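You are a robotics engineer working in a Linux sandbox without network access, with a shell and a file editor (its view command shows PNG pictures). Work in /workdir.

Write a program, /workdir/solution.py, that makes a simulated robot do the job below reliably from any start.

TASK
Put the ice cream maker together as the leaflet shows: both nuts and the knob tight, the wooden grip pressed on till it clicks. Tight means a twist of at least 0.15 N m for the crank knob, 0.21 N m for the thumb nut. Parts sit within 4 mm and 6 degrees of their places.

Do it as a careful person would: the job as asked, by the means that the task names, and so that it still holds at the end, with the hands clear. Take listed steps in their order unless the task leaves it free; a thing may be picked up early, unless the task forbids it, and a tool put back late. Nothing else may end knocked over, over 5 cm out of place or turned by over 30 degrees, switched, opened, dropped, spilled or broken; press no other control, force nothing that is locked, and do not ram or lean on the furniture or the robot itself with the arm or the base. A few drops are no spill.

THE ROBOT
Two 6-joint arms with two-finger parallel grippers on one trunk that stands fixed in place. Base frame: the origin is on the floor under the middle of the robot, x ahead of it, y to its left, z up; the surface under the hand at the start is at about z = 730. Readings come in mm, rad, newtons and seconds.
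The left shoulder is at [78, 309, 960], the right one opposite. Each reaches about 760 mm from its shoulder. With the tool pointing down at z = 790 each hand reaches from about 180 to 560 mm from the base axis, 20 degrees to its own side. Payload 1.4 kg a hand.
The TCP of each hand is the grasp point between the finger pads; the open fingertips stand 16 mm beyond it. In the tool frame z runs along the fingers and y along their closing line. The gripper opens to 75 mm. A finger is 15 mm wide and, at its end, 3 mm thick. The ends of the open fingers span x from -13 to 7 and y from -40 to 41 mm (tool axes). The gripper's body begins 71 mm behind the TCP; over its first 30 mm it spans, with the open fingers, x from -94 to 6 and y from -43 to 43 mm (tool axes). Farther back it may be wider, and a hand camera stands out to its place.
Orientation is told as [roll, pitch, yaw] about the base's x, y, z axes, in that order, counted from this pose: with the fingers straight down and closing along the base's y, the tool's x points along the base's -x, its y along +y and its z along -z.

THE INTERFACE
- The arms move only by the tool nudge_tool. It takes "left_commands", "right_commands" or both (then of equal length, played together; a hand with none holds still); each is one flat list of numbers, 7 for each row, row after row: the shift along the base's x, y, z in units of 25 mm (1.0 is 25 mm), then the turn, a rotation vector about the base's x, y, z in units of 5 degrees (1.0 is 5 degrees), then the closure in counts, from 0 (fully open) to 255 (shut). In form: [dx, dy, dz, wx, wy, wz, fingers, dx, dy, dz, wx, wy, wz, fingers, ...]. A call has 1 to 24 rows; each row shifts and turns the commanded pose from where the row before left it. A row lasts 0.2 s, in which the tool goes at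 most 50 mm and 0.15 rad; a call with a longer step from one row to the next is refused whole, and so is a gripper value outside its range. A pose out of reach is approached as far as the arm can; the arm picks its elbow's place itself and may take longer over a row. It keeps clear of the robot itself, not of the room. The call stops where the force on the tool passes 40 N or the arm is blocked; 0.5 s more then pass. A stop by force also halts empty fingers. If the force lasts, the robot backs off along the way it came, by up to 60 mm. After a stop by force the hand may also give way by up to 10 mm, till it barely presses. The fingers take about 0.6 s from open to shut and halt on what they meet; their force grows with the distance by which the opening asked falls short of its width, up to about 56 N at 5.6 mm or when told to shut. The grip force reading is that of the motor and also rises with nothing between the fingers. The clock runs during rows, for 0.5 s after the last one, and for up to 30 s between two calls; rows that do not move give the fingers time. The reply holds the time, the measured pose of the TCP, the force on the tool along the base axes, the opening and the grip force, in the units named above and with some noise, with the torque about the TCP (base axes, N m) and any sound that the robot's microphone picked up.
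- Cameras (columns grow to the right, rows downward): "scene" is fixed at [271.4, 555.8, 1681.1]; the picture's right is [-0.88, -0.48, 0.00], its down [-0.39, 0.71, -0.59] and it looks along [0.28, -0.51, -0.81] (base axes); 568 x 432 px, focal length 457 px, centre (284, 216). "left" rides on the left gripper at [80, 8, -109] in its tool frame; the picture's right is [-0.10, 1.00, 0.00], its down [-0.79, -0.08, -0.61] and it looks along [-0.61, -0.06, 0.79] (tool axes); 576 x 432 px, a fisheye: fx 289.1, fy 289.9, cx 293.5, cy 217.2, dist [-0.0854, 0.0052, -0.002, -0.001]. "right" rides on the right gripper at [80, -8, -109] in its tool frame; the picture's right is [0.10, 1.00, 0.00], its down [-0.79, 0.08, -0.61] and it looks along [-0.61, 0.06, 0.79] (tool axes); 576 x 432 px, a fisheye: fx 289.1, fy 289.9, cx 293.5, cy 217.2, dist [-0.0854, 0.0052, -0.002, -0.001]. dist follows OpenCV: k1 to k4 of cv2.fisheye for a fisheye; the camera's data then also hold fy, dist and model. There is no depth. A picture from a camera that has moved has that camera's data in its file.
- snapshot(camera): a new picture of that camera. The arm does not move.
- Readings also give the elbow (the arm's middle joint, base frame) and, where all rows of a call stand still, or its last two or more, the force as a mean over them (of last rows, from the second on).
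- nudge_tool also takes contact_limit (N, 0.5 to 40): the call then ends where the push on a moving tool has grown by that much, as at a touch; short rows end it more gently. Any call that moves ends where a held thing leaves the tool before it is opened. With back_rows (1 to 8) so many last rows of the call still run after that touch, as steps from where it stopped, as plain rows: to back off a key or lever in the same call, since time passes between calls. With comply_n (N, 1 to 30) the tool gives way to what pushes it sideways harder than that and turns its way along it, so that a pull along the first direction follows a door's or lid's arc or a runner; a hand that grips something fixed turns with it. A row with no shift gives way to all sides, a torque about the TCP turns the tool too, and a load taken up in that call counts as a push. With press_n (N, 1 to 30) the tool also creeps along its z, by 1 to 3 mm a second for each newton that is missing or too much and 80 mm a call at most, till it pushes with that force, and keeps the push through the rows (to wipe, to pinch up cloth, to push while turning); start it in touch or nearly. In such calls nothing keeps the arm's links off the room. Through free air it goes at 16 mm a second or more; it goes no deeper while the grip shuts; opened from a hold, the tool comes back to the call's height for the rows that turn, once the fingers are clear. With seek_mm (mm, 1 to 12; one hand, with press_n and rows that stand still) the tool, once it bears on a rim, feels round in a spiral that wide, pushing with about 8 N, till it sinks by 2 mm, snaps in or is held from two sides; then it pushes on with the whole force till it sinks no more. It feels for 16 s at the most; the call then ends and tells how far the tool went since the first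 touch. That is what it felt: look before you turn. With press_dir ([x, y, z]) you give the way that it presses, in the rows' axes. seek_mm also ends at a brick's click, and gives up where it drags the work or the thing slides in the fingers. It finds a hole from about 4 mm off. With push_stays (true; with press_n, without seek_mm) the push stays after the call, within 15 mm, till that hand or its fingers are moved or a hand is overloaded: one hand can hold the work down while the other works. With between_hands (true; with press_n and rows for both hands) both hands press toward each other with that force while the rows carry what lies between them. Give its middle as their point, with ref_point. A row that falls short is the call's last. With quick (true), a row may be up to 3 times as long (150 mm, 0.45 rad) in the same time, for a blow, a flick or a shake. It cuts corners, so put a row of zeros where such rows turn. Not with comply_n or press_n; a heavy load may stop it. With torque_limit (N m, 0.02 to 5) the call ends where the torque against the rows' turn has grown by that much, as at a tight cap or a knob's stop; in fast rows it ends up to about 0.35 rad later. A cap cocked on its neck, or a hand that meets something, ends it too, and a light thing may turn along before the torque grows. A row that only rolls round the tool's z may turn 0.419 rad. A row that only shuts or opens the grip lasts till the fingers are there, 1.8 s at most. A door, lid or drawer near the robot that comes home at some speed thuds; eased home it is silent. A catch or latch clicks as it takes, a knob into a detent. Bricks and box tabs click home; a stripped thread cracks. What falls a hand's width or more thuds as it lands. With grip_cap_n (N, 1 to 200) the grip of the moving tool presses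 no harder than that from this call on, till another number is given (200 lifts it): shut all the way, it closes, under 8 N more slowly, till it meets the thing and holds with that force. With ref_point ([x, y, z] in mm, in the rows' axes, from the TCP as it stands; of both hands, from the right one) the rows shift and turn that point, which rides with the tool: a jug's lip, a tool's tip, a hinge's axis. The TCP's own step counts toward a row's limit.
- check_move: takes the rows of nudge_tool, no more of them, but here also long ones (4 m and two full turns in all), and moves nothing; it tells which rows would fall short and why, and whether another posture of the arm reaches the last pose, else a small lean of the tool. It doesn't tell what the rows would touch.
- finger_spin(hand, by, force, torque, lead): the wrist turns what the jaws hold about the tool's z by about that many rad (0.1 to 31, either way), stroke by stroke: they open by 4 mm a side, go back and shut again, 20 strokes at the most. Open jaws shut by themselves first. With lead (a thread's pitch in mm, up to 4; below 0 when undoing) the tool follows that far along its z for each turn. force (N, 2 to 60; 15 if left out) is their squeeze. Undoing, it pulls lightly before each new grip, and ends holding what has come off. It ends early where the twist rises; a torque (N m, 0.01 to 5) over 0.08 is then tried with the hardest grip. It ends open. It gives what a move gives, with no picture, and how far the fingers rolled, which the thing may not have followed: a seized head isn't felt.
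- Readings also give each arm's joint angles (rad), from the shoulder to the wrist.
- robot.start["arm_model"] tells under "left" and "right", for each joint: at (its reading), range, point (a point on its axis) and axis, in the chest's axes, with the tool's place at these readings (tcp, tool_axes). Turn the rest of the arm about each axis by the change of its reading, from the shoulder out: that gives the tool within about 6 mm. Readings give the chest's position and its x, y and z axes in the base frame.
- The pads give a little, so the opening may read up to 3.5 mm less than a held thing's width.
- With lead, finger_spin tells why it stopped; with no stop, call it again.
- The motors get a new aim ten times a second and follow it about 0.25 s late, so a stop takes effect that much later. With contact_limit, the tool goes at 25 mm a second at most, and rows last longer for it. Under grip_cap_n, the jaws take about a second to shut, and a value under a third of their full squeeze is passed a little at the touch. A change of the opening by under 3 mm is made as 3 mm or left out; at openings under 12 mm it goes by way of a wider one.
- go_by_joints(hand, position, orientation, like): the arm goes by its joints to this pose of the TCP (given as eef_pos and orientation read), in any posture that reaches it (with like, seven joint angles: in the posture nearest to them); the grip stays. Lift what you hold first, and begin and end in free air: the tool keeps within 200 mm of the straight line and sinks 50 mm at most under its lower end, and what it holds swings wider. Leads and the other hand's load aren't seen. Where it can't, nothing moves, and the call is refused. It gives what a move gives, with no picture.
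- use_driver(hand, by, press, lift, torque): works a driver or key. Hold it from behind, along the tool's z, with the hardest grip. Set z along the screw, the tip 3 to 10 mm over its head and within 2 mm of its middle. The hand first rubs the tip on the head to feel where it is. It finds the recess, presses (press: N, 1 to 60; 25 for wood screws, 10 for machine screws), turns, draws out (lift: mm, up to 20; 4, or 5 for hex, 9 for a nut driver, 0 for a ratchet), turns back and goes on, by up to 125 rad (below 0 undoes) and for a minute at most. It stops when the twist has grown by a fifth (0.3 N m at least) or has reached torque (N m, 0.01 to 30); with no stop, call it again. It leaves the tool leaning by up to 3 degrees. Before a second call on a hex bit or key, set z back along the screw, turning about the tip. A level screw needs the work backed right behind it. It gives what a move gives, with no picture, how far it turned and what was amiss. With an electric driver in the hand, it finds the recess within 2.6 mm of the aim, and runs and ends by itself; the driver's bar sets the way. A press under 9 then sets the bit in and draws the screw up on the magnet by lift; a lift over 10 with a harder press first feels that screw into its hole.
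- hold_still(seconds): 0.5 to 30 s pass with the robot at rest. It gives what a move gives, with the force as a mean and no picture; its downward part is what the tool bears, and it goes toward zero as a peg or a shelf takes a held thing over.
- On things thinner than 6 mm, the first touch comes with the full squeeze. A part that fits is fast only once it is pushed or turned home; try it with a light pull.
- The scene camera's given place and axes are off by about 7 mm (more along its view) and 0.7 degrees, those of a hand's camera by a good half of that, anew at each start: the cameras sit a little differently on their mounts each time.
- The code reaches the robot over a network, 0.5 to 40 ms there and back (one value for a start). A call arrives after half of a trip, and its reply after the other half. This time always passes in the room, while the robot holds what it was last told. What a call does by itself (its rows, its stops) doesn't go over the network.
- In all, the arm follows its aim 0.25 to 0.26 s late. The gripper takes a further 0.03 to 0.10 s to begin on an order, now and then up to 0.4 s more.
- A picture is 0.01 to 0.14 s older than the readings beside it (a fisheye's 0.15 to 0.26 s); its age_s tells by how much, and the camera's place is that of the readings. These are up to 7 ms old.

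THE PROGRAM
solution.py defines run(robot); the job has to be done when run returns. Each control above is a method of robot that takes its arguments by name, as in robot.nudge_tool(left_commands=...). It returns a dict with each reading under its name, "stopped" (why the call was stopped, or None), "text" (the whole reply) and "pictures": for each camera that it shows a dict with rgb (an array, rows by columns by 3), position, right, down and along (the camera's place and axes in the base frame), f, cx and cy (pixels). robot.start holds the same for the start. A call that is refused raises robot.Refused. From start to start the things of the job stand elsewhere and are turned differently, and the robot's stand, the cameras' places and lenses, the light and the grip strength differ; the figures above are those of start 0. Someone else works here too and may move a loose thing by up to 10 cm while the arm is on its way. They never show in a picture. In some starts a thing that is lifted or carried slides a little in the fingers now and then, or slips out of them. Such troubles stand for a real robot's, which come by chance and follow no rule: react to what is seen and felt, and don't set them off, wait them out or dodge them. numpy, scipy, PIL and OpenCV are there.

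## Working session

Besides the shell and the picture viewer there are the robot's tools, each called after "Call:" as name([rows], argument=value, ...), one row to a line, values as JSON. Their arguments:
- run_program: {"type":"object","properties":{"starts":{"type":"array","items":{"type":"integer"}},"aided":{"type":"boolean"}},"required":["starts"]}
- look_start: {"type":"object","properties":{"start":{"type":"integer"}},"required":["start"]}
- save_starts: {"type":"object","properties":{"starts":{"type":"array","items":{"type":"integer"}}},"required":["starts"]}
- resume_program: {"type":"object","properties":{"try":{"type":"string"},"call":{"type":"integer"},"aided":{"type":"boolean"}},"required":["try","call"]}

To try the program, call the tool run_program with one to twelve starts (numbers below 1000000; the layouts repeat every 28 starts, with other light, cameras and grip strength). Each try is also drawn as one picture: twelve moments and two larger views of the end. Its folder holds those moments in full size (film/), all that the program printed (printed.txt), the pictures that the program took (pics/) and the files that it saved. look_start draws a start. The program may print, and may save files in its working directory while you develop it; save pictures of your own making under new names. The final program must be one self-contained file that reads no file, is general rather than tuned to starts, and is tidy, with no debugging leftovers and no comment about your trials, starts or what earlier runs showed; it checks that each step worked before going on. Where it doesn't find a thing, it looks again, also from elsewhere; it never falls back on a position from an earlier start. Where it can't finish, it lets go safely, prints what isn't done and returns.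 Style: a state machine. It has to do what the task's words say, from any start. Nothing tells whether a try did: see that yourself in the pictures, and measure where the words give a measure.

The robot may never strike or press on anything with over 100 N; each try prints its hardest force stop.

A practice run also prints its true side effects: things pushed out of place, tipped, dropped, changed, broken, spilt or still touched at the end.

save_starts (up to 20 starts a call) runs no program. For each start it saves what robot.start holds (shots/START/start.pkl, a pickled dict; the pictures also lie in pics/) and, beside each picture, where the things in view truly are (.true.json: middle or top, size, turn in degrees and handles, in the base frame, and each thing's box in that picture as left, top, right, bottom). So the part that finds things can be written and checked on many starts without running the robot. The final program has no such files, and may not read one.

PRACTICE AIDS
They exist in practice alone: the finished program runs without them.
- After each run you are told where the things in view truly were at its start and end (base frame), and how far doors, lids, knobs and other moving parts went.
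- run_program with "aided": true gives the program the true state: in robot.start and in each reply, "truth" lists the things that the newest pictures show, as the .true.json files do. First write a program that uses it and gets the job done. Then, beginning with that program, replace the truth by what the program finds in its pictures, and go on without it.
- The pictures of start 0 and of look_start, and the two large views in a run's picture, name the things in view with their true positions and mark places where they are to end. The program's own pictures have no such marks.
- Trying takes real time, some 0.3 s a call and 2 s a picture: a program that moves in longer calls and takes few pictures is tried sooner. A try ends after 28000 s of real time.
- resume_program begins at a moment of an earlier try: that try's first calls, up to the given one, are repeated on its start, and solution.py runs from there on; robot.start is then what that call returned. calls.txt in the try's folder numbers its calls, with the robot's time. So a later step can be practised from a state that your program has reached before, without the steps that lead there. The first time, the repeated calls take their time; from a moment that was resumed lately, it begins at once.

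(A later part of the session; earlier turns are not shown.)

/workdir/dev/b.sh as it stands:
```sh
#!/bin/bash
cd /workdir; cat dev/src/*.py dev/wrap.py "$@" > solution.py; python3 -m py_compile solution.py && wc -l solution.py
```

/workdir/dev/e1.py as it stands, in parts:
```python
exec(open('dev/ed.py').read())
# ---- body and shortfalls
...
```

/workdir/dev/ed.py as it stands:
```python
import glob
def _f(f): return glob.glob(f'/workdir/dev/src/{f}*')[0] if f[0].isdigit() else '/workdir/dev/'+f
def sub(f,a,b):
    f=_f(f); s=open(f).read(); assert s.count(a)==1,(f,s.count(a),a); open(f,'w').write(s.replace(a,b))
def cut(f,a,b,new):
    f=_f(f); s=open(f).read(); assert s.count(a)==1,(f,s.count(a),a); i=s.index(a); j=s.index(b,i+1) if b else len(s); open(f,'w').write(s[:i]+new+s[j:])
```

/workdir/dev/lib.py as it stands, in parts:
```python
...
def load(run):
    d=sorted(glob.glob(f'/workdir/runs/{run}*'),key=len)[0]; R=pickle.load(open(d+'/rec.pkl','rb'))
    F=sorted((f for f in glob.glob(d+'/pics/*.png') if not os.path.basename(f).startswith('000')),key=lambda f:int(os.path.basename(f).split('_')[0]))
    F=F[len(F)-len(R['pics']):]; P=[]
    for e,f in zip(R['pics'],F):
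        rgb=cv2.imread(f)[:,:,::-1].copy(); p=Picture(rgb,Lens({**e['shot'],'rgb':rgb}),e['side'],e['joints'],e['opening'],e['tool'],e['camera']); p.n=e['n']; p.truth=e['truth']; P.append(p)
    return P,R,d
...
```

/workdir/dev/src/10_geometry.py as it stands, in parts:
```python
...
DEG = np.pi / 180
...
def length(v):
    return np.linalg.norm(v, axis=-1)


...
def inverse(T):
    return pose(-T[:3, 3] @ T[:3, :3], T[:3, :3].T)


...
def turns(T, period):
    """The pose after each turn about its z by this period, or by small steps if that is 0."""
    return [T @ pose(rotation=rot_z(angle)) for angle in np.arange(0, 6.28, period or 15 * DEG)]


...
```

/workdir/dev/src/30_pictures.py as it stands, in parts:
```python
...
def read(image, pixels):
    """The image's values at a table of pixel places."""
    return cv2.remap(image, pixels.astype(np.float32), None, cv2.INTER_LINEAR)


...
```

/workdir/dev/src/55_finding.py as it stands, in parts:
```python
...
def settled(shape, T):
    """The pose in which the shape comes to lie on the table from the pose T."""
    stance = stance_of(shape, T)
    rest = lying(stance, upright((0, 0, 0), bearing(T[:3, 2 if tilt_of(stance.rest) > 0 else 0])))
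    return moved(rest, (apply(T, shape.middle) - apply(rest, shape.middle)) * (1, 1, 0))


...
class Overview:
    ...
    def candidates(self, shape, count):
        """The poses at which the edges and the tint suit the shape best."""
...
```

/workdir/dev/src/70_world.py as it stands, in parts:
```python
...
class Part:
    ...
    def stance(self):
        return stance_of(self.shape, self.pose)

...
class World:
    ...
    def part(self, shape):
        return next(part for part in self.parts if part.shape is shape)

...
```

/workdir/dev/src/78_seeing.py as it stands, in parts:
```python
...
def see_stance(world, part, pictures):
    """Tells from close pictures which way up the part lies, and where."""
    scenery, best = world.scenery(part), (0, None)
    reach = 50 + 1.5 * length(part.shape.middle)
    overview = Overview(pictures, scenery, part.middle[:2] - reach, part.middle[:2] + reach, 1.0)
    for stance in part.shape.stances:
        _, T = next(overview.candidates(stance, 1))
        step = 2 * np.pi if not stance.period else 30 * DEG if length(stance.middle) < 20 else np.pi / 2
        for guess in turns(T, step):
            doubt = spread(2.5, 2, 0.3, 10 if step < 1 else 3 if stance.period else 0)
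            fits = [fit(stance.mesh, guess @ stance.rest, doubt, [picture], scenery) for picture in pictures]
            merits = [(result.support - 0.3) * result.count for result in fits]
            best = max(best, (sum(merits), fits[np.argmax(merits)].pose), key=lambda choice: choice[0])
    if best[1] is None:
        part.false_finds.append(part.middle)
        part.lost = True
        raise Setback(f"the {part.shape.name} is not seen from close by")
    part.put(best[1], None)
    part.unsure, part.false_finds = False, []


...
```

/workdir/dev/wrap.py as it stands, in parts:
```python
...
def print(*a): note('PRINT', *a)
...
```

View /workdir/v/a.png

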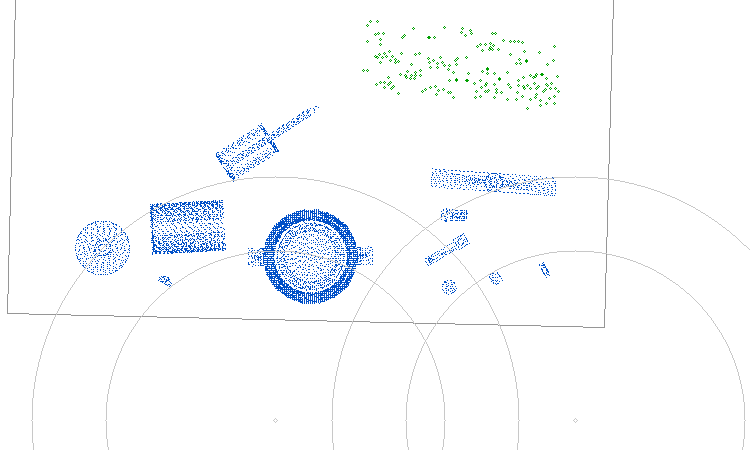

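```bash
cd /workdir; cat > /tmp/e.py <<'E'
exec(open('dev/ed.py').read())
sub('78','''        _, T = next(overview.candidates(stance, 1))
        step = 2 * np.pi if not stance.period else 30 * DEG if length(stance.middle) < 20 else np.pi / 2
        for guess in turns(T, step):
''','''        places = [T for _, T in overview.candidates(stance, 1)]
        if stance is part.stance:
            places.append(settled(part.shape, part.pose) @ inverse(stance.rest))
        step = 2 * np.pi if not stance.period else 30 * DEG if length(stance.middle) < 20 else np.pi / 2
        for guess in [turned for T in places for turned in turns(T, step)]:
''')
E
python3 /tmp/e.py; bash dev/b.sh
```

```text
2612 solution.py
```

Call:
run_program(starts=[4,14,19,5,9,11], aided=true)

```text
start 4: the program ran to its end; ended at 1982 s after 1248 calls; force stops 0; side effects: none; picture: runs/044_start4/film.png
truly, at the start (base frame, mm): wooden tub middle [547.0, 87.0, 830.0], turned 9.0 degrees; cream can middle [245.0, 162.0, 802.0], turned -22.0 degrees; dasher middle [489.0, 288.0, 842.0], turned 128.0 degrees; can lid middle [317.0, 10.0, 744.0], turned 112.0 degrees; top frame middle [378.0, -248.0, 744.0], turned -83.0 degrees; white bushing middle [529.0, -261.0, 734.0], turned -84.0 degrees; crank middle [297.0, -139.0, 748.0], turned -80.0 degrees; thumb nut middle [262.0, -275.0, 737.0], turned 138.0 degrees; thumb nut middle [331.0, -416.0, 737.0], turned 91.0 degrees; crank knob middle [209.0, -265.0, 739.0], turned -35.0 degrees; wooden grip middle [413.0, -524.0, 742.0], turned -32.0 degrees; leaflet middle [720.0, -297.0, 863.0], turned -96.0 degrees
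truly, at the end (base frame, mm): wooden tub middle [336.0, 163.0, 830.0], turned 62.0 degrees; cream can middle [334.0, 163.0, 814.0], turned -5.0 degrees; can lid middle [335.0, 163.0, 893.0], turned 82.0 degrees; top frame middle [335.0, 162.0, 925.0], turned -117.0 degrees; white bushing middle [335.0, 162.0, 943.0], turned -9.0 degrees; crank middle [343.0, 129.0, 966.0], turned -76.0 degrees; thumb nut middle [386.0, 258.0, 928.0], turned -164.0 degrees; thumb nut middle [285.0, 67.0, 928.0], turned -156.0 degrees; crank knob middle [335.0, 163.0, 970.0], turned 102.0 degrees; wooden grip middle [352.0, 93.0, 985.0], turned -66.0 degrees
calls 1248 wall 3545 cpu 128 fitted 10 Setback: the right arm did not get through (out of reach).

start 14: the program ran to its end; ended at 2184 s after 1366 calls; force stops 1, the hardest at 40 N; side effects: none; picture: runs/044_start14/film.png
truly, at the start (base frame, mm): wooden tub middle [447.0, 20.0, 830.0], turned 149.0 degrees; cream can middle [725.0, -137.0, 802.0], turned 62.0 degrees; dasher middle [794.0, 299.0, 842.0], turned -47.0 degrees; can lid middle [676.0, 167.0, 744.0], turned 133.0 degrees; top frame middle [288.0, -419.0, 744.0], turned -139.0 degrees; white bushing middle [427.0, -209.0, 734.0], turned 142.0 degrees; crank middle [279.0, -245.0, 748.0], turned 134.0 degrees; thumb nut middle [292.0, -164.0, 737.0], turned 119.0 degrees; thumb nut middle [334.0, -98.0, 737.0], turned 74.0 degrees; crank knob middle [179.0, -75.0, 739.0], turned 128.0 degrees; wooden grip middle [369.0, -184.0, 742.0], turned -148.0 degrees; leaflet middle [534.0, -470.0, 863.0], turned -129.0 degrees
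truly, at the end (base frame, mm): wooden tub middle [381.0, -137.0, 830.0], turned 118.0 degrees; cream can middle [383.0, -137.0, 814.0], turned 24.0 degrees; dasher middle [383.0, -137.0, 858.0], turned -138.0 degrees; can lid middle [382.0, -137.0, 893.0], turned 71.0 degrees; top frame middle [382.0, -137.0, 925.0], turned -61.0 degrees; white bushing middle [383.0, -137.0, 943.0], turned 120.0 degrees; crank middle [357.0, -114.0, 966.0], turned 139.0 degrees; thumb nut middle [330.0, -42.0, 928.0], turned -137.0 degrees; thumb nut middle [433.0, -232.0, 928.0], turned 86.0 degrees; crank knob middle [383.0, -137.0, 970.0], turned -142.0 degrees; wooden grip middle [329.0, -90.0, 985.0], turned -157.0 degrees; leaflet middle [534.0, -470.0, 863.0], turned -129.0 degrees
truly, parts that move: radio volume knob turns from 0 (shut) to 270 (open) degrees: 0 at the start, 0 to 0 on the way, 0 at the end; radio tuning knob turns from 0 (shut) to 270 (open) degrees: 0 at the start, 0 to 0 on the way, 0 at the end
calls 1366 wall 3537 cpu 164 fitted 10 lost wooden grip (array([ 402., -148.,  746.]), 87) true ([424.0, -144.0, 742.0], 87) Setback: the tub is not where it was. lost tub (array([ 361., -142.,  831.]), 0) true ([381.0, -138.0, 830.0], 0) Setback: the right arm did not get through (stopped in row 2 (right hand): the force on the tool passed its li Setback: a pose is out of the right arm's reach.

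start 19: the program ran to its end; ended at 2383 s after 1460 calls; force stops 0; side effects: none; picture: runs/044_start19/film.png
truly, at the start (base frame, mm): wooden tub middle [534.0, 202.0, 830.0], turned -96.0 degrees; cream can middle [392.0, 444.0, 802.0], turned -28.0 degrees; dasher middle [585.0, 438.0, 842.0], turned 155.0 degrees; can lid middle [341.0, 218.0, 744.0], turned 165.0 degrees; top frame middle [588.0, -79.0, 744.0], turned 68.0 degrees; white bushing middle [522.0, -266.0, 734.0], turned -58.0 degrees; crank middle [397.0, 24.0, 748.0], turned 173.0 degrees; thumb nut middle [231.0, 196.0, 737.0], turned 46.0 degrees; thumb nut middle [361.0, 96.0, 737.0], turned 66.0 degrees; crank knob middle [291.0, 10.0, 739.0], turned 161.0 degrees; wooden grip middle [350.0, -251.0, 742.0], turned -178.0 degrees
truly, at the end (base frame, mm): wooden tub middle [401.0, 203.0, 830.0], turned -104.0 degrees; cream can middle [401.0, 204.0, 814.0], turned -71.0 degrees; can lid middle [401.0, 204.0, 893.0], turned 146.0 degrees; top frame middle [401.0, 204.0, 925.0], turned 76.0 degrees; white bushing middle [402.0, 204.0, 943.0], turned 32.0 degrees; crank middle [370.0, 189.0, 966.0], turned -154.0 degrees; thumb nut middle [374.0, 99.0, 928.0], turned 52.0 degrees; thumb nut middle [427.0, 308.0, 928.0], turned -131.0 degrees; crank knob middle [401.0, 204.0, 970.0], turned -71.0 degrees; wooden grip middle [336.0, 173.0, 985.0], turned -137.0 degrees
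calls 1460 wall 3756 cpu 194 fitted 10 lost crank (array([501., -84., 750.]), 0) true ([511.0, -87.0, 748.0], 0) ([291.0, 10.0, 739.0], 0) lost crank (array([502., -84., 748.]), 0) true ([511.0, -87.0, 748.0], 0) ([291.0, 10.0, 739.0], 0) Setback: the right arm did not get through (stopped in row 7 (right hand): the held thing left the tool; the c lost crank (array([485., -77., 749.]), 0) true ([494.0, -79.0, 748.0], 0) ([291.0, 10.0, 739.0], 0) lost crank (array([488., -77., 748.]), 0) true ([494.0, -79.0, 748.0], 0) ([291.0, 10.0, 739.0], 0)

start 5: the program ran to its end; ended at 1889 s after 1126 calls; force stops 1, the hardest at 129 N; side effects: none; picture: runs/044_start5/film.png
truly, at the start (base frame, mm): wooden tub middle [529.0, 177.0, 830.0], turned 107.0 degrees; cream can middle [310.0, 203.0, 802.0], turned 17.0 degrees; dasher middle [428.0, 406.0, 842.0], turned -169.0 degrees; can lid middle [283.0, 436.0, 744.0], turned -74.0 degrees; top frame middle [434.0, -390.0, 744.0], turned 171.0 degrees; white bushing middle [259.0, 84.0, 734.0], turned 89.0 degrees; crank middle [325.0, -195.0, 748.0], turned -119.0 degrees; thumb nut middle [518.0, -72.0, 737.0], turned 43.0 degrees; thumb nut middle [465.0, -319.0, 737.0], turned -6.0 degrees; crank knob middle [367.0, -14.0, 739.0], turned -49.0 degrees; wooden grip middle [304.0, -290.0, 742.0], turned -30.0 degrees
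truly, at the end (base frame, mm): wooden tub middle [411.0, 199.0, 830.0], turned 74.0 degrees; cream can middle [410.0, 200.0, 814.0], turned 24.0 degrees; dasher middle [410.0, 201.0, 858.0], turned 162.0 degrees; can lid middle [410.0, 201.0, 893.0], turned -99.0 degrees; top frame middle [410.0, 200.0, 925.0], turned 74.0 degrees; white bushing middle [410.0, 200.0, 943.0], turned -179.0 degrees; crank middle [307.0, 475.0, 741.0], turned 67.0 degrees; thumb nut middle [440.0, 303.0, 928.0], turned -13.0 degrees; thumb nut middle [381.0, 96.0, 928.0], turned 172.0 degrees; crank knob middle [367.0, -14.0, 739.0], turned -49.0 degrees; wooden grip middle [304.0, -290.0, 742.0], turned -30.0 degrees
calls 1126 wall 2664 cpu 227 fitted 7 Setback: no way is found to go on. Setback: no way is found to go on. Setback: no way is found to go on. Setback: no way is found to go on. Not done: crank, knob, wooden grip

start 9: the program ran to its end; ended at 1836 s after 1116 calls; force stops 0; side effects: none; picture: runs/044_start9/film.png
truly, at the start (base frame, mm): wooden tub middle [574.0, 305.0, 830.0], turned 32.0 degrees; cream can middle [247.0, 144.0, 802.0], turned 98.0 degrees; dasher middle [452.0, 563.0, 842.0], turned 127.0 degrees; can lid middle [281.0, 494.0, 744.0], turned 41.0 degrees; top frame middle [424.0, 1.0, 744.0], turned 75.0 degrees; white bushing middle [359.0, 184.0, 734.0], turned -31.0 degrees; crank middle [354.0, 276.0, 748.0], turned -27.0 degrees; thumb nut middle [252.0, -247.0, 737.0], turned 117.0 degrees; thumb nut middle [342.0, -172.0, 737.0], turned -70.0 degrees; crank knob middle [237.0, 26.0, 739.0], turned 70.0 degrees; wooden grip middle [420.0, -207.0, 742.0], turned -48.0 degrees; leaflet middle [655.0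, -102.0, 863.0], turned -102.0 degrees
truly, at the end (base frame, mm): wooden tub middle [321.0, 245.0, 830.0], turned 82.0 degrees; cream can middle [320.0, 245.0, 814.0], turned 103.0 degrees; can lid middle [320.0, 245.0, 893.0], turned 2.0 degrees; top frame middle [320.0, 246.0, 925.0], turned 82.0 degrees; white bushing middle [320.0, 245.0, 943.0], turned -11.0 degrees; crank middle [306.0, 214.0, 966.0], turned -114.0 degrees; thumb nut middle [306.0, 138.0, 928.0], turned -114.0 degrees; thumb nut middle [336.0, 352.0, 928.0], turned 103.0 degrees; crank knob middle [321.0, 245.0, 970.0], turned -147.0 degrees; wooden grip middle [291.0, 180.0, 985.0], turned -94.0 degrees
calls 1116 wall 3271 cpu 105 fitted 10

start 11: the program ran to its end; ended at 2088 s after 1296 calls; force stops 0; side effects: none; picture: runs/044_start11/film.png
truly, at the start (base frame, mm): wooden tub middle [623.0, 147.0, 830.0], turned 169.0 degrees; cream can middle [341.0, 147.0, 802.0], turned 83.0 degrees; dasher middle [550.0, 426.0, 842.0], turned 19.0 degrees; can lid middle [400.0, 508.0, 744.0], turned 50.0 degrees; top frame middle [377.0, -366.0, 744.0], turned 6.0 degrees; white bushing middle [421.0, -269.0, 734.0], turned 126.0 degrees; crank middle [476.0, -145.0, 748.0], turned -57.0 degrees; thumb nut middle [558.0, -156.0, 737.0], turned 14.0 degrees; thumb nut middle [342.0, 10.0, 737.0], turned -117.0 degrees; crank knob middle [402.0, -202.0, 739.0], turned -162.0 degrees; wooden grip middle [285.0, -90.0, 742.0], turned -37.0 degrees
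truly, at the end (base frame, mm): wooden tub middle [359.0, 202.0, 830.0], turned -107.0 degrees; cream can middle [358.0, 202.0, 814.0], turned 75.0 degrees; can lid middle [358.0, 202.0, 893.0], turned -59.0 degrees; top frame middle [358.0, 202.0, 925.0], turned 73.0 degrees; white bushing middle [358.0, 202.0, 943.0], turned 114.0 degrees; crank middle [339.0, 173.0, 966.0], turned -122.0 degrees; thumb nut middle [326.0, 99.0, 928.0], turned 31.0 degrees; thumb nut middle [391.0, 305.0, 928.0], turned 13.0 degrees; crank knob middle [358.0, 203.0, 970.0], turned -47.0 degrees; wooden grip middle [320.0, 142.0, 985.0], turned -154.0 degrees
calls 1296 wall 3363 cpu 164 fitted 10 lost crank (array([ 471., -143.,  751.]), 0) true ([479.0, -132.0, 748.0], 0) ([402.0, -202.0, 739.0], 0) lost crank (array([ 474., -141.,  748.]), 0) true ([479.0, -132.0, 748.0], 0) ([402.0, -202.0, 739.0], 0) Setback: the right arm did not get through (stopped in row 5 (right hand): the held thing left the tool; the c lost knob (array([ 390., -187.,  739.]), 0) true ([398.0, -179.0, 739.0], 0) lost knob (array([ 391., -186.,  738.]), 0) true ([398.0, -179.0, 739.0], 0)
```

```bash
cd /workdir; for s in 5; do echo == $s; grep -v "  see \| lower \|  roll\|   truth" runs/044_start$s/notes.txt | cut -c1-330 | tail -75; done
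```

```text
== 5
[497 704s] SEARCH
[558 780s] PRINT lost thumb nut (array([259., -45., 735.]), 0) true ([261.0, -59.0, 737.0], 0) ([465.0, -319.0, 737.0], 0)
[559 784s] PLAN
[559 784s] INSPECT
[574 819s] PRINT lost thumb nut (array([258., -42., 739.]), 0) true ([261.0, -59.0, 737.0], 0) ([465.0, -319.0, 737.0], 0)
[575 822s] PLAN
[575 822s] FETCH thumb nut left lean 0 [258. -42.] -> [417. 334.]
[582 834s]   at fetch:2407 take:1981 rise:1900 glide:1005 send:972
[582 834s] PRINT Setback: the left arm did not get through (stopped in row 6 (left hand): the held thing left the tool; the commanded pose is now the measured one).
[582 834s] RECOVER
[588 842s] PLAN
[588 842s] SEARCH
[649 918s] PRINT lost thumb nut (array([287., -72., 736.]), 180) true
[650 922s] PLAN
[650 922s] INSPECT
[664 954s] PRINT lost thumb nut (array([286., -70., 738.]), 180) true
[665 956s] PLAN
[666 964s] FETCH thumb nut right lean 35 [292. -71.] -> [286. -67.]
[678 981s] PUT_DOWN
[691 1003s] PLAN
[691 1003s] INSPECT
[705 1032s] PRINT lost thumb nut (array([285., -78., 737.]), 0) true ([286.0, -95.0, 737.0], 0) ([465.0, -319.0, 737.0], 0)
[706 1037s] PLAN
[708 1046s] FETCH thumb nut left lean 0 [285. -78.] -> [417. 334.]
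[718 1061s] INSERT
[745 1109s] SCREW
[858 1345s] CHECK
[861 1347s] PLAN
[862 1350s] FETCH thumb nut right lean 0 [ 477. -293.] -> [260. -40.]
[876 1369s] PUT_DOWN
[891 1388s] PLAN
[892 1392s] FETCH thumb nut left lean 0 [258. -42.] -> [371. 120.]
[902 1408s] INSERT
[931 1455s] SCREW
[1044 1690s] CHECK
[1047 1692s] PLAN
[1047 1692s] FETCH bushing left lean 10 [248. 101.] -> [389. 222.]
[1059 1712s] INSERT
[1078 1739s] CHECK
[1081 1741s] PLAN
[1081 1741s] FETCH crank left lean 20 [ 347. -142.] -> [392. 228.]
[1094 1762s] INSERT
[1098 1771s]   at insert:2421 insert:2059 settle:1019 glide:1005 aims_along:998 motors_for:954
[1098 1771s] PRINT Setback: a pose is out of the left arm's reach.
[1099 1773s] RECOVER
[1102 1776s] PLAN
[1102 1776s]   at plan:2372 begin:2393
[1102 1776s] PRINT Setback: no way is found to go on.
[1102 1776s] RECOVER
[1105 1789s] PLAN
[1105 1789s]   at plan:2372 begin:2393
[1105 1789s] PRINT Setback: no way is found to go on.
[1105 1789s] RECOVER
[1108 1803s] PLAN
[1108 1803s]   at plan:2372 begin:2393
[1108 1803s] PRINT Setback: no way is found to go on.
[1108 1803s] RECOVER
[1111 1815s] PLAN
[1111 1815s]   at plan:2372 begin:2393
[1111 1815s] PRINT Setback: no way is found to go on.
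[1111 1815s] RECOVER
[1114 1828s] PLAN
[1114 1828s]   at plan:2372 begin:2393
[1114 1828s] PRINT Setback: no way is found to go on.
[1114 1828s] RECOVER
[1117 1842s] PLAN
[1117 1842s]   at plan:2372 begin:2393
[1117 1842s] PRINT Setback: no way is found to go on.
[1117 1842s] RECOVER
[1120 1855s] PLAN
[1120 1855s]   at plan:2372 begin:2393
[1120 1855s] PRINT Setback: no way is found to go on.
[1120 1855s] FINISH
[1125 1887s]   TEXT heard: thud
[1126 1888s] PRINT Not done: crank, knob, wooden grip
```

View /workdir/runs/044_start5/film.png

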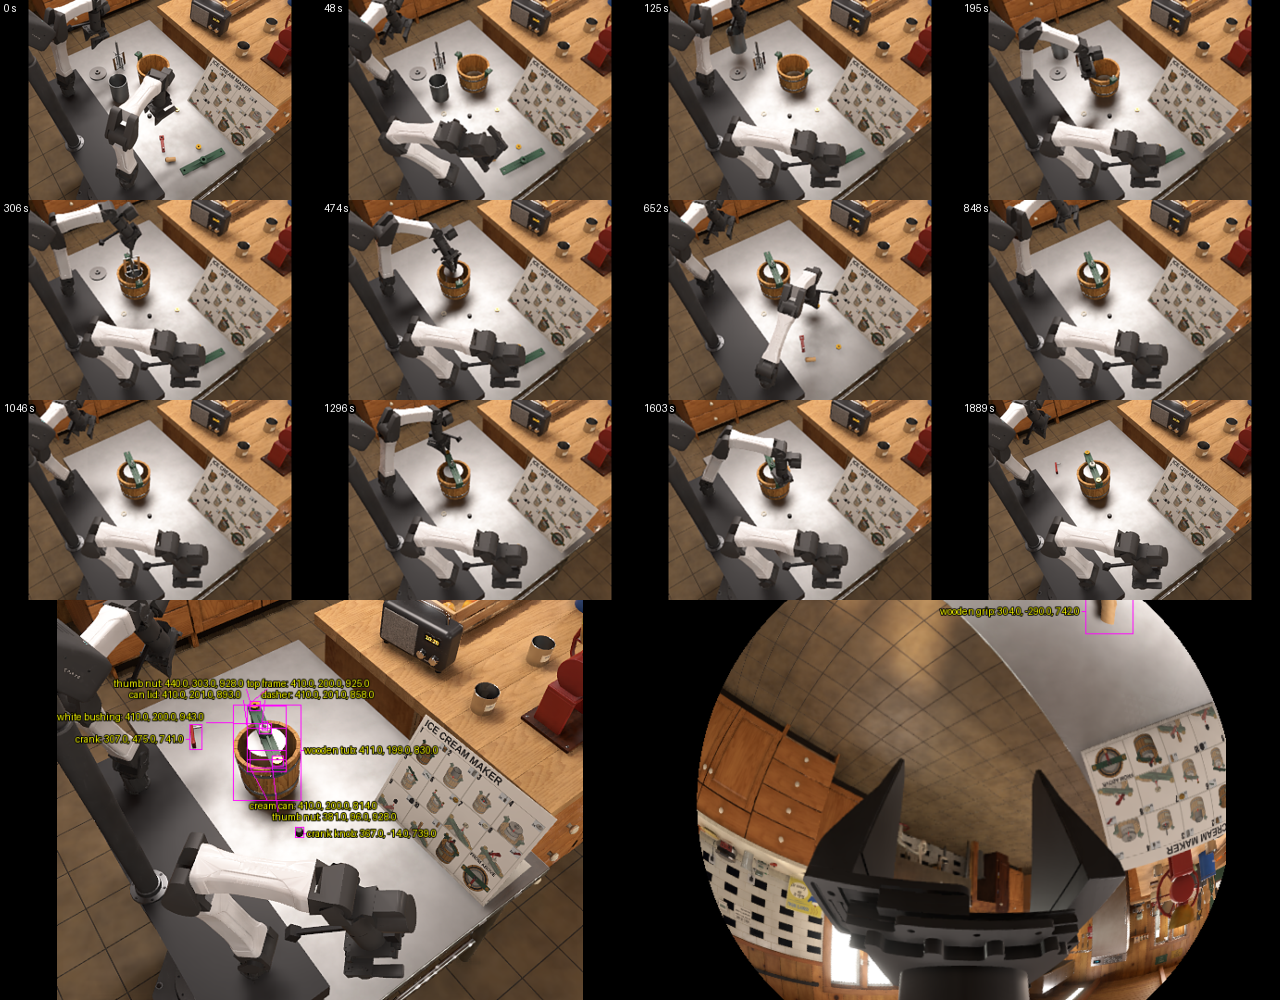

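```bash
cd /workdir; grep -n "PRINT\|  at \|TEXT" runs/044_start5/notes.txt | cut -c1-400 | head -12; echo; awk '/^\[1081 /,/^\[1103 /' runs/044_start5/notes.txt | cut -c1-200; echo; for s in 4 14 19 11; do echo == $s; grep "PRINT\|  at \|TEXT" runs/044_start$s/notes.txt | cut -c1-260; done; cat dev/m.py
```

```text
65:[278 393s]   at insert:2421 insert:2070 lower:2533 lower:2000 push:1009 send:972
66:[278 393s] PRINT Setback: the left arm did not get through (stopped in row 5 (left hand): the force on the tool passed its limit at 129 N (the readings are from after the stop); the commanded pose is now the measured one).
136:[491 696s]   at fetch:2407 take:1981 rise:1900 glide:1005 send:972
137:[491 696s] PRINT Setback: the left arm did not get through (stopped in row 6 (left hand): the held thing left the tool; the commanded pose is now the measured one).
141:[558 780s] PRINT lost thumb nut (array([259., -45., 735.]), 0) true ([261.0, -59.0, 737.0], 0) ([465.0, -319.0, 737.0], 0)
144:[574 819s] PRINT lost thumb nut (array([258., -42., 739.]), 0) true ([261.0, -59.0, 737.0], 0) ([465.0, -319.0, 737.0], 0)
148:[582 834s]   at fetch:2407 take:1981 rise:1900 glide:1005 send:972
149:[582 834s] PRINT Setback: the left arm did not get through (stopped in row 6 (left hand): the held thing left the tool; the commanded pose is now the measured one).
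153:[649 918s] PRINT lost thumb nut (array([287., -72., 736.]), 180) true
156:[664 954s] PRINT lost thumb nut (array([286., -70., 738.]), 180) true
166:[705 1032s] PRINT lost thumb nut (array([285., -78., 737.]), 0) true ([286.0, -95.0, 737.0], 0) ([465.0, -319.0, 737.0], 0)
312:[1098 1771s]   at insert:2421 insert:2059 settle:1019 glide:1005 aims_along:998 motors_for:954

[1081 1741s] PLAN
[1081 1741s]    truth white bushing [  0.7   1.2 208.5] yaw -253.00 tilt 0
[1081 1741s] FETCH crank left lean 20 [ 347. -142.] -> [392. 228.]
[1084 1748s]   see crank 0.61/229 [ 0.1 -0.7  4.5] [-0.2  0.2 -0.2] 
[1093 1760s]   see crank 0.61/227 [ 1.   2.1 -0.5] [ 2.2 -0.6 -0.9] 
[1094 1762s] INSERT
[1098 1771s]   see crank 0.53/225 0.63/165 [1.2 3.2 3.8] [ 35.3 -10.8   1.4] 
[1098 1771s]   see tub 0.54/173 0.54/169 [ 1.8 -1.   1.4] [-0.3 -0.5  0.2] 
[1098 1771s]   see dasher 0.34/48 0.36/47 [ 0.2  0.1 -0.1] [-0.1  0.1 -0.7] 
[1098 1771s]   at insert:2421 insert:2059 settle:1019 glide:1005 aims_along:998 motors_for:954
[1098 1771s] PRINT Setback: a pose is out of the left arm's reach.
[1099 1773s] RECOVER
[1102 1776s] PLAN
[1102 1776s]   at plan:2372 begin:2393
[1102 1776s] PRINT Setback: no way is found to go on.
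[1102 1776s] RECOVER
[1105 1789s] PLAN
[1105 1789s]   at plan:2372 begin:2393
[1105 1789s] PRINT Setback: no way is found to go on.
[1105 1789s] RECOVER
[1108 1803s] PLAN
[1108 1803s]   at plan:2372 begin:2393
[1108 1803s] PRINT Setback: no way is found to go on.
[1108 1803s] RECOVER
[1111 1815s] PLAN
[1111 1815s]   at plan:2372 begin:2393
[1111 1815s] PRINT Setback: no way is found to go on.
[1111 1815s] RECOVER
[1114 1828s] PLAN
[1114 1828s]   at plan:2372 begin:2393
[1114 1828s] PRINT Setback: no way is found to go on.
[1114 1828s] RECOVER
[1117 1842s] PLAN
[1117 1842s]   at plan:2372 begin:2393
[1117 1842s] PRINT Setback: no way is found to go on.
[1117 1842s] RECOVER
[1120 1855s] PLAN
[1120 1855s]   at plan:2372 begin:2393
[1120 1855s] PRINT Setback: no way is found to go on.
[1120 1855s] FINISH
[1125 1887s]   TEXT heard: thud
[1126 1888s] PRINT Not done: crank, knob, wooden grip

== 4
[1221 1941s]   TEXT right hand out of reach, approached as far as the arm can: row 1 (row 1: the arm can't take that pose from this posture; short by 0.0 mm and 0.07 rad)
[1221 1941s]   at insert:2424 let_go:1920 grip:1037 send:972
[1221 1941s] PRINT Setback: the right arm did not get through (out of reach).
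[1238 1968s]   TEXT heard: snap
== 14
[197 321s]   at fetch:2407 take:1972 see_loose:1774
[197 321s] PRINT Setback: the wooden grip is not where it was.
[262 398s] PRINT lost wooden grip (array([ 402., -148.,  746.]), 87) true ([424.0, -144.0, 742.0], 87)
[395 577s]   at insert:2421 insert:2059 sight:2055 see_seat:1833 see_assembly:1820
[395 577s] PRINT Setback: the tub is not where it was.
[477 684s] PRINT lost tub (array([ 361., -142.,  831.]), 0) true ([381.0, -138.0, 830.0], 0)
[582 834s]   at fetch:2407 take:1975 close_on:1906 grip:1037 send:972
[582 834s] PRINT Setback: the right arm did not get through (stopped in row 2 (right hand): the force on the tool passed its limit at 40 N (the readings are from after the stop); the commanded pose is now the measured one).
[787 1193s]   at fetch:2407 take:1974 settle:1019 glide:1005 aims_along:998 motors_for:954
[787 1193s] PRINT Setback: a pose is out of the right arm's reach.
[1356 2169s]   TEXT heard: snap
== 19
[155 230s]   at fetch:2407 take:1981 rise:1900 glide:1005 send:972
[155 230s] PRINT Setback: the left arm did not get through (stopped in row 7 (left hand): the held thing left the tool; the commanded pose is now the measured one).
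[222 312s] PRINT lost crank (array([397.,  36., 751.]), 0) true ([407.0, 34.0, 748.0], 0) ([291.0, 10.0, 739.0], 0)
[237 354s] PRINT lost crank (array([400.,  33., 747.]), 0) true ([407.0, 34.0, 748.0], 0) ([291.0, 10.0, 739.0], 0)
[978 1545s]   at fetch:2407 take:1972 see_loose:1774
[978 1545s] PRINT Setback: the crank is not where it was.
[1043 1626s] PRINT lost crank (array([501., -84., 750.]), 0) true ([511.0, -87.0, 748.0], 0) ([291.0, 10.0, 739.0], 0)
[1057 1664s] PRINT lost crank (array([502., -84., 748.]), 0) true ([511.0, -87.0, 748.0], 0) ([291.0, 10.0, 739.0], 0)
[1066 1687s]   at fetch:2407 take:1981 rise:1900 glide:1005 send:972
[1066 1687s] PRINT Setback: the right arm did not get through (stopped in row 7 (right hand): the held thing left the tool; the commanded pose is now the measured one).
[1135 1775s] PRINT lost crank (array([485., -77., 749.]), 0) true ([494.0, -79.0, 748.0], 0) ([291.0, 10.0, 739.0], 0)
[1149 1813s] PRINT lost crank (array([488., -77., 748.]), 0) true ([494.0, -79.0, 748.0], 0) ([291.0, 10.0, 739.0], 0)
[1451 2371s]   TEXT heard: snap
== 11
[134 189s]   at fetch:2407 take:1972 see_loose:1774
[134 189s] PRINT Setback: the can is not where it was.
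[198 267s] PRINT lost can (array([366., 627., 807.]), 0) true ([350.0, 638.0, 802.0], 0) ([400.0, 508.0, 744.0], 0)
[208 285s] PRINT lost can (array([368., 630., 806.]), 1) true ([350.0, 638.0, 802.0], 0) ([400.0, 508.0, 744.0], 0)
[820 1313s]   at fetch:2407 take:1981 rise:1900 glide:1005 send:972
[820 1313s] PRINT Setback: the right arm did not get through (stopped in row 7 (right hand): the held thing left the tool; the commanded pose is now the measured one).
[889 1399s] PRINT lost crank (array([ 471., -143.,  751.]), 0) true ([479.0, -132.0, 748.0], 0) ([402.0, -202.0, 739.0], 0)
[903 1434s] PRINT lost crank (array([ 474., -141.,  748.]), 0) true ([479.0, -132.0, 748.0], 0) ([402.0, -202.0, 739.0], 0)
[951 1510s]   at put_down:2411 put_down:2007 travel:1861 swing:989 send:972
[951 1510s] PRINT Setback: the right arm did not get through (stopped in row 5 (right hand): the held thing left the tool; the commanded pose is now the measured one).
[1019 1592s] PRINT lost knob (array([ 390., -187.,  739.]), 0) true ([398.0, -179.0, 739.0], 0)
[1033 1622s] PRINT lost knob (array([ 391., -186.,  738.]), 0) true ([398.0, -179.0, 739.0], 0)
[1286 2073s]   TEXT heard: snap
"""m.py run [from call] [to call] [-r keep rolls] [-t keep tub sightings]: compact notes"""
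import sys,re,glob
a=[x for x in sys.argv[1:] if not x.startswith('-')]; d=sorted(glob.glob(f'/workdir/runs/{a[0]}*'),key=len)[0]
lo=int(a[1]) if len(a)>1 else 0; hi=int(a[2]) if len(a)>2 else 1e9; rolls=[]
def flush():
    global rolls
    if len(rolls)>5 and '-r' not in sys.argv: print(rolls[0]); print(f'   ..{len(rolls)-4} rolls'); print(*rolls[-3:],sep='\n')
    elif rolls: print(*rolls,sep='\n')
    rolls=[]
for l in open(d+'/notes.txt'):
    m=re.match(r'\[(\d+) \d+s\](.*)',l)
    if not m: print(l.rstrip()[:200]); continue
    n=int(m[1]); t=re.sub(r'\s+',' ',m[2]).replace('[ ','[').replace(' ]',']').strip()
    t=re.sub(r'-?0\.(?=[ \]])','0',t).replace('the commanded pose is now the measured one','').replace('thumb nut','nut')
    if not lo<=n<=hi: continue
    if '-s' in sys.argv and t.startswith(('see','lower','roll','RELEASE','PLAN','INSERT','PUT_DOWN','SCREW','RECOVER','CHECK')) and 'NONE' not in t: continue
    if t.startswith('see tub') and 'NONE' not in t and '-t' not in sys.argv: continue
    if t.startswith('roll'): rolls.append(f'{n} {t}'); continue
    flush(); print(n,t[:170])
flush()
```

```bash
cd /workdir; python3 dev/m.py 044_start5 245 310 -t; cat > /tmp/a.py <<'E'
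exec(open('dev/lib.py').read())
R=pickle.load(open('runs/044_start5/rec.pkl','rb'))
for n,name,kw,e in R['log']:
    if 266<=n<=284 and 'left_eef_pos' in e:
        rows=np.reshape(kw.get('left_commands',[0]*7),(-1,7))
        print(n,name,len(rows),(rows[:,:3].sum(0)*25).round(1),(rows[:,3:6].sum(0)*5).round(1),rows[-1,6],'|',e['left_eef_pos'],e['left_ft_force'],e['left_gripper_width'],round(e['time'],1),(e['stopped'] or '')[:40])
        if e['stopped']: print(e['text'][:900]); print((rows[:,:6]*[25,25,25,5,5,5]).round(2))
E
python3 /tmp/a.py
```

```text
247 see lid 0.70/464 [-0.8 -2.5 1.] [-0.5 -0.4 0]
256 see lid 0.65/438 [0.1 -0.1 0.5] [0.2 0.3 0.2]
257 INSERT
261 see lid 0.70/438 [0.1 0.1 0] [0.2 -0.1 0]
261 see tub 0.65/172 [0.8 -0.3 0.7] [-0.2 -0.1 0.1]
261 see dasher 0.58/109 [0 0 0.1] [0 0 0.1]
266 see lid 0.67/438 [-0.1 0 0] [0 0 0]
266 see tub 0.63/176 [0.4 -0.6 0.1] [-0.2 -0.2 0.1]
266 see dasher 0.56/123 [0 0 0] [0 -0.1 0.1]
278 at insert:2421 insert:2070 lower:2533 lower:2000 push:1009 send:972
278 PRINT Setback: the left arm did not get through (stopped in row 5 (left hand): the force on the tool passed its limit at 129 N (the readings are from after the stop); ).
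278 RECOVER
281 PLAN
281 PUT_DOWN
285 see lid 0.67/445 [-1. 1.6 -0.1] [2.3 0.9 -0.2]
292 lower from 5.3 to 1.3 (-2.0) in 3 [0 1.9] [0.2 -0.3 0.2]
298 see lid 0.70/480 [5. 2.1 2.5] [-0.6 -0.2 0]
299 PLAN
299 FETCH lid left lean 41 [261. 410] -> [392. 231.]
302 see lid 0.70/475 [1.1 -0.9 0] [-0.6 -0.3 0]
267 nudge_tool 3 [-2.2  0.6 -6.6] [0.4 0.5 0.1] 255.0 | [403.5, 196.4, 1019.2] [1.5, -0.8, -0.8] 31.0 378.5 
268 nudge_tool 4 [ -0.   -1.4 -10.2] [-0.5  0.5 -0.5] 255.0 | [402.5, 196.9, 1010.5] [1.1, 0.1, 0.6] 31.0 379.9 
269 nudge_tool 4 [  0.3  -0.9 -13.3] [ 0.5  0.7 -0. ] 255.0 | [403.3, 196.4, 999.4] [-0.1, -0.6, 0.7] 31.0 381.2 
270 nudge_tool 3 [-1.1 -0.5 -3.2] [-0.2 -1.3  0. ] 255.0 | [402.9, 195.3, 990.4] [1.2, -0.1, -0.4] 31.0 382.3 
271 nudge_tool 5 [  1.3   1.2 -18.1] [0.3 1.5 0.2] 255.0 | [403.9, 196.4, 980.3] [2.1, -0.8, -0.2] 31.0 383.8 
272 nudge_tool 4 [ 0.2 -0.7 -9.7] [ 0.2 -0.1 -0. ] 255.0 | [403.5, 195.9, 970.8] [-0.5, -0.2, 0.7] 31.0 385.1 
273 nudge_tool 4 [ 0.3 -0.2 -9.9] [-0.3  0.1 -0.2] 255.0 | [404.2, 196.3, 960.6] [-0.1, 0.2, 0.2] 31.0 386.5 
274 nudge_tool 4 [  0.2  -0.7 -10. ] [-0.1  0.  -0.3] 255.0 | [404.4, 195.9, 950.5] [-0.5, -1.1, -0.2] 31.0 387.8 
275 nudge_tool 4 [  0.5   0.8 -10.1] [ 0.4 -0.1  0.5] 255.0 | [404.1, 194.9, 940.4] [-0.1, 0.2, 0.1] 31.0 389.1 
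276 nudge_tool 4 [  0.5   2.4 -10.2] [ 0.2 -0.1  0. ] 255.0 | [405.0, 196.3, 929.4] [-0.7, -0.6, 0.7] 31.0 390.5 
277 nudge_tool 3 [-0.3 -0.5 -8.4] [-0.1  0.   0. ] 255.0 | [405.6, 195.9, 923.7] [-2.5, 1.4, 1.9] 31.0 391.6 
278 nudge_tool 5 [-15.3   4.1 -17.9] [ 1.2  4.4 -0. ] 255.0 | [409.6, 193.2, 931.5] [-0.1, -0.4, 4.6] 31.0 393.2 stopped in row 5 (left hand): the force 
time: 393.2
left_eef_pos: [409.6, 193.2, 931.5]
left_orientation: [-0.082, -0.81, -0.237]
left_ft_force: [-0.1, -0.4, 4.6]
left_torque: [0.17, 0.0, 0.03]
left_gripper_width: 31.0
left_gripper_force: 45.6
left_joint angles: [0.267, -0.122, 0.0, 2.313, 0.141, 1.51, 0.019]
left_elbow: [47.9, 303.0, 1222.0]
right_eef_pos: [216.2, -449.4, 1044.6]
right_orientation: [-0.012, -0.386, -0.743]
right_ft_force: [0.7, 0.6, -0.1]
right_torque: [0.03, 0.01, 0.01]
right_gripper_width: 75.0
right_gripper_force: 0.1
right_joint angles: [-0.756, -0.363, 0.0, 1.864, 1.255, 1.578, -0.01]
right_elbow: [6.0, -249.1, 1207.0]
left joints allow a turn about the tool's z of: [2.094, -2.094]
chest position: [-0.2, 0.1, 959.9]
chest axes: [[1.0, 0.0, 0.0001], [0.0, 1.0, 0.0], [-0.0001, 0.0, 1.0]]
stops so far: 1, the hardest at 129 N
stopped in row 5 (left hand): the force on the tool passed its limit at 129 N (the
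[[-1.74  0.47 -2.18  0.14  0.52 -0.  ]
 [-3.52  0.95 -4.3   0.28  1.05 -0.  ]
 [-4.49  1.21 -5.27  0.35  1.31 -0.  ]
 [-3.66  0.98 -4.13  0.28  1.05 -0.  ]
 [-1.85  0.5  -2.04  0.14  0.52 -0.  ]]
279 nudge_tool 3 [0. 0. 0.] [0. 0. 0.] 255.0 | [409.6, 193.3, 931.4] [-0.7, -0.1, 5.1] 31.0 394.3 
280 nudge_tool 9 [  0.    0.1 103.8] [ 0.2  0.5 -0. ] 255.0 | [403.5, 196.8, 1020.1] [-0.8, 0.5, -3.0] 31.0 396.6 
281 nudge_tool 1 [0 0 0] [0 0 0] 0 | [403.6, 196.8, 1020.3] [-0.3, 0.1, -2.9] 31.0 397.8 
282 nudge_tool 24 [ -63.6  231.7 -206. ] [  8.1  12.4 -35.3] 255.0 | [336.5, 425.7, 816.0] [2.3, 1.2, -2.1] 31.0 404.3 
283 nudge_tool 4 [-61.  -20.5 -20.8] [-5.1 -7.5 -6.2] 255.0 | [277.2, 405.3, 797.0] [2.1, 0.8, -1.0] 31.0 405.6 
284 hold_still 1 [0 0 0] [0 0 0] 0 | [276.9, 405.0, 797.0] [0.7, 0.3, -1.4] 31.0 406.6 
```

```bash
cd /workdir; cat > /tmp/a.py <<'E'
import pickle,numpy as np,glob
R=pickle.load(open('runs/044_start5/rec.pkl','rb'))
rows=[kw['left_commands'] for n,name,kw,e in R['log'] if n==278][0]
open('solution.py','w').write(f'''
import numpy as np
ROWS=np.reshape({rows},(-1,7))
def run(robot):
    robot.snapshot(camera="left")
    for r in ROWS:
        for k in range(2):
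            e=robot.nudge_tool(left_commands=[float(v) for v in r[:6]/2]+[255.0])
            print(e["time"],e["left_eef_pos"],e["left_orientation"],e["left_ft_force"],e["left_torque"],e["left_gripper_width"],e["stopped"],e.get("heard"))
            if e["stopped"]: break
        if e["stopped"]: break
    robot.snapshot(camera="left"); robot.snapshot(camera="scene")
''')
for f in sorted(glob.glob('runs/0[34]*/notes.txt')):
    for l in open(f):
        if 'passed its limit' in l or 'blocked' in l: print(f[5:-10],l[:170].strip())
E
python3 /tmp/a.py; sed -n 275,280p runs/044_start5/calls.txt | cut -c1-150
```

```text
033_start25 [627 854s] PRINT Setback: the left arm was stopped: stopped in row 10 (left hand): the force on the tool passed its limit at 49 N (the readings are from after the stop);
037_start5 [345 507s] PRINT Setback: the left arm was stopped: stopped in row 9 (left hand): the arm was blocked; the commanded pose is now the measured one.
037_start5 [379 575s] PRINT Setback: the left arm was stopped: stopped in row 6 (left hand): the force on the tool passed its limit at 47 N (the readings are from after the stop); t
044_start14 [582 834s] PRINT Setback: the right arm did not get through (stopped in row 2 (right hand): the force on the tool passed its limit at 40 N (the readings are from after th
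044_start5 [278 393s] PRINT Setback: the left arm did not get through (stopped in row 5 (left hand): the force on the tool passed its limit at 129 N (the readings are from after the
275 389.1 s nudge_tool
276 390.5 s nudge_tool
277 391.6 s nudge_tool
278 393.2 s nudge_tool
279 394.3 s nudge_tool
280 396.6 s nudge_tool
```

Call:
resume_program(try="044_start5", call=277, aided=true)

```text
start 5: the program ran to its end; ended at 393 s after 4 calls; force stops 1, the hardest at 111 N; side effects: ice lid is still touched; picture: runs/045_start5/film.png
truly, at the start (base frame, mm): wooden tub middle [529.0, 177.0, 830.0], turned 107.0 degrees; cream can middle [310.0, 203.0, 802.0], turned 17.0 degrees; dasher middle [428.0, 406.0, 842.0], turned -169.0 degrees; can lid middle [283.0, 436.0, 744.0], turned -74.0 degrees; top frame middle [434.0, -390.0, 744.0], turned 171.0 degrees; white bushing middle [259.0, 84.0, 734.0], turned 89.0 degrees; crank middle [325.0, -195.0, 748.0], turned -119.0 degrees; thumb nut middle [518.0, -72.0, 737.0], turned 43.0 degrees; thumb nut middle [465.0, -319.0, 737.0], turned -6.0 degrees; crank knob middle [367.0, -14.0, 739.0], turned -49.0 degrees; wooden grip middle [304.0, -290.0, 742.0], turned -30.0 degrees
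truly, at the end (base frame, mm): wooden tub middle [412.0, 201.0, 831.0], turned 75.0 degrees; cream can middle [414.0, 201.0, 815.0], turned 24.0 degrees; dasher middle [417.0, 198.0, 859.0], turned 163.0 degrees; can lid middle [419.0, 196.0, 901.0], turned -44.0 degrees; top frame middle [434.0, -390.0, 744.0], turned 171.0 degrees; white bushing middle [259.0, 84.0, 734.0], turned 89.0 degrees; crank middle [325.0, -195.0, 748.0], turned -119.0 degrees; thumb nut middle [518.0, -72.0, 737.0], turned 43.0 degrees; thumb nut middle [465.0, -319.0, 737.0], turned -6.0 degrees; crank knob middle [367.0, -14.0, 739.0], turned -49.0 degrees; wooden grip middle [304.0, -290.0, 742.0], turned -30.0 degrees
392.6 [410.1, 193.5, 931.7] [-0.082, -0.813, -0.237] [-1.1, 1.1, 1.9] [0.14, -0.06, 0.06] 31.0 stopped in row 1 (left hand): the force on the tool passed its limit at 111 N (the readings are from after the stop); the commanded pose is now the measured one None
```

```bash
cd /workdir; cat > solution.py <<'E'
import numpy as np
def show(tag,e): print(tag,e["time"],e["left_eef_pos"],e["left_orientation"],e["left_ft_force"],e["left_torque"],e["left_gripper_width"],e["left_gripper_force"],(e["stopped"] or "")[:90],e.get("heard"))
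def tr(e): print([(t["name"],t["centre"],t.get("tilt")) for t in e["truth"] if t["name"] in ("can lid","cream can","dasher","wooden tub")])
def run(robot):
    show("start",robot.start)
    tr(robot.snapshot(camera="left"))
    for k in range(4):
        show("hold",robot.hold_still(seconds=0.5))
    tr(robot.snapshot(camera="left"))
    for k in range(3):
        e=robot.nudge_tool(left_commands=[0,0,0,0,0,0,255.0]); show("zero",e)
    for k in range(8):
        e=robot.nudge_tool(left_commands=[-1.5/25,0.4/25,-1.8/25,0.12/5,0.44/5,0,255.0]); show("push",e)
        if e["stopped"]: break
    tr(robot.snapshot(camera="left"))
E
```

```text
(no output)
```

Call:
resume_program(try="044_start5", call=277, aided=true)

```text
start 5: the program ran to its end; ended at 404 s after 18 calls; force stops 0; side effects: ice lid is still touched; picture: runs/046_start5/film.png
truly, at the start (base frame, mm): wooden tub middle [529.0, 177.0, 830.0], turned 107.0 degrees; cream can middle [310.0, 203.0, 802.0], turned 17.0 degrees; dasher middle [428.0, 406.0, 842.0], turned -169.0 degrees; can lid middle [283.0, 436.0, 744.0], turned -74.0 degrees; top frame middle [434.0, -390.0, 744.0], turned 171.0 degrees; white bushing middle [259.0, 84.0, 734.0], turned 89.0 degrees; crank middle [325.0, -195.0, 748.0], turned -119.0 degrees; thumb nut middle [518.0, -72.0, 737.0], turned 43.0 degrees; thumb nut middle [465.0, -319.0, 737.0], turned -6.0 degrees; crank knob middle [367.0, -14.0, 739.0], turned -49.0 degrees; wooden grip middle [304.0, -290.0, 742.0], turned -30.0 degrees
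truly, at the end (base frame, mm): wooden tub middle [412.0, 201.0, 831.0], turned 75.0 degrees; cream can middle [414.0, 201.0, 815.0], turned 24.0 degrees; dasher middle [416.0, 198.0, 860.0], turned 162.0 degrees; can lid middle [418.0, 196.0, 900.0], turned -45.0 degrees; top frame middle [434.0, -390.0, 744.0], turned 171.0 degrees; white bushing middle [259.0, 84.0, 734.0], turned 89.0 degrees; crank middle [325.0, -195.0, 748.0], turned -119.0 degrees; thumb nut middle [518.0, -72.0, 737.0], turned 43.0 degrees; thumb nut middle [465.0, -319.0, 737.0], turned -6.0 degrees; crank knob middle [367.0, -14.0, 739.0], turned -49.0 degrees; wooden grip middle [304.0, -290.0, 742.0], turned -30.0 degrees
start 391.6 [405.6, 195.9, 923.5] [-0.077, -0.785, -0.235] [-2.0, 1.3, 3.8] [0.02, 0.01, -0.04] 31.0 44.7  None
[('wooden tub', [412.0, 201.0, 831.0], 0), ('cream can', [413.0, 200.0, 815.0], 0), ('dasher', [413.0, 199.0, 858.0], 0), ('can lid', [414.0, 198.0, 893.0], 0)]
hold 392.6 [405.8, 195.9, 923.4] [-0.079, -0.787, -0.234] [-0.8, 0.1, 3.2] [-0.05, 0.0, 0.02] 31.0 45.2  None
hold 393.6 [405.8, 195.9, 923.4] [-0.079, -0.787, -0.234] [-1.6, 1.0, 3.4] [-0.05, 0.01, 0.0] 31.0 45.2  None
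hold 394.6 [405.8, 195.9, 923.4] [-0.079, -0.787, -0.234] [-1.6, 0.4, 2.5] [-0.06, 0.03, 0.01] 31.0 44.8  None
hold 395.7 [405.8, 195.9, 923.4] [-0.079, -0.787, -0.234] [-1.9, 0.0, 3.1] [-0.02, 0.03, -0.04] 31.0 45.1  None
[('wooden tub', [412.0, 201.0, 831.0], 0), ('cream can', [413.0, 200.0, 815.0], 0), ('dasher', [413.0, 199.0, 858.0], 0), ('can lid', [414.0, 198.0, 893.0], 0)]
zero 396.4 [410.2, 194.0, 931.0] [-0.078, -0.817, -0.237] [-2.5, -0.9, 6.1] [0.2, 0.14, -0.03] 31.0 45.6  None
zero 397.1 [410.3, 194.1, 931.0] [-0.078, -0.817, -0.237] [-2.0, 0.9, 5.3] [0.24, 0.06, 0.04] 31.0 45.4  None
zero 397.9 [410.3, 194.1, 931.0] [-0.078, -0.817, -0.239] [-1.7, -0.1, 4.9] [0.23, 0.06, 0.01] 31.0 45.5  None
push 398.6 [410.1, 193.7, 931.1] [-0.077, -0.818, -0.241] [-1.5, -0.3, 7.0] [0.22, 0.09, 0.01] 31.0 45.9  None
push 399.3 [410.1, 194.1, 930.8] [-0.077, -0.817, -0.239] [-2.7, 0.5, 5.7] [0.24, 0.05, 0.03] 31.0 45.4  None
push 400.0 [410.1, 194.1, 930.6] [-0.077, -0.817, -0.241] [-2.2, 0.9, 7.3] [0.22, 0.09, 0.02] 31.0 45.3  None
push 400.7 [409.9, 194.3, 930.5] [-0.077, -0.817, -0.241] [-3.0, 0.2, 5.9] [0.27, 0.07, 0.02] 31.0 45.2  None
push 401.5 [409.7, 194.1, 930.3] [-0.075, -0.815, -0.243] [-2.9, -0.4, 5.7] [0.21, 0.06, 0.03] 31.0 45.3  None
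push 402.2 [409.6, 194.3, 930.4] [-0.075, -0.817, -0.243] [-2.1, 1.1, 8.7] [0.34, 0.12, 0.07] 31.0 45.1  None
push 402.9 [409.6, 194.3, 930.2] [-0.073, -0.815, -0.243] [-2.3, 0.2, 8.0] [0.31, 0.09, 0.01] 31.0 45.6  None
push 403.6 [409.5, 194.4, 930.1] [-0.073, -0.815, -0.243] [-3.0, -0.1, 7.9] [0.34, 0.08, 0.03] 31.0 45.4  None
[('wooden tub', [412.0, 201.0, 831.0], 0), ('cream can', [414.0, 201.0, 815.0], 0), ('dasher', [416.0, 198.0, 860.0], 2), ('can lid', [418.0, 196.0, 900.0], 2)]
```

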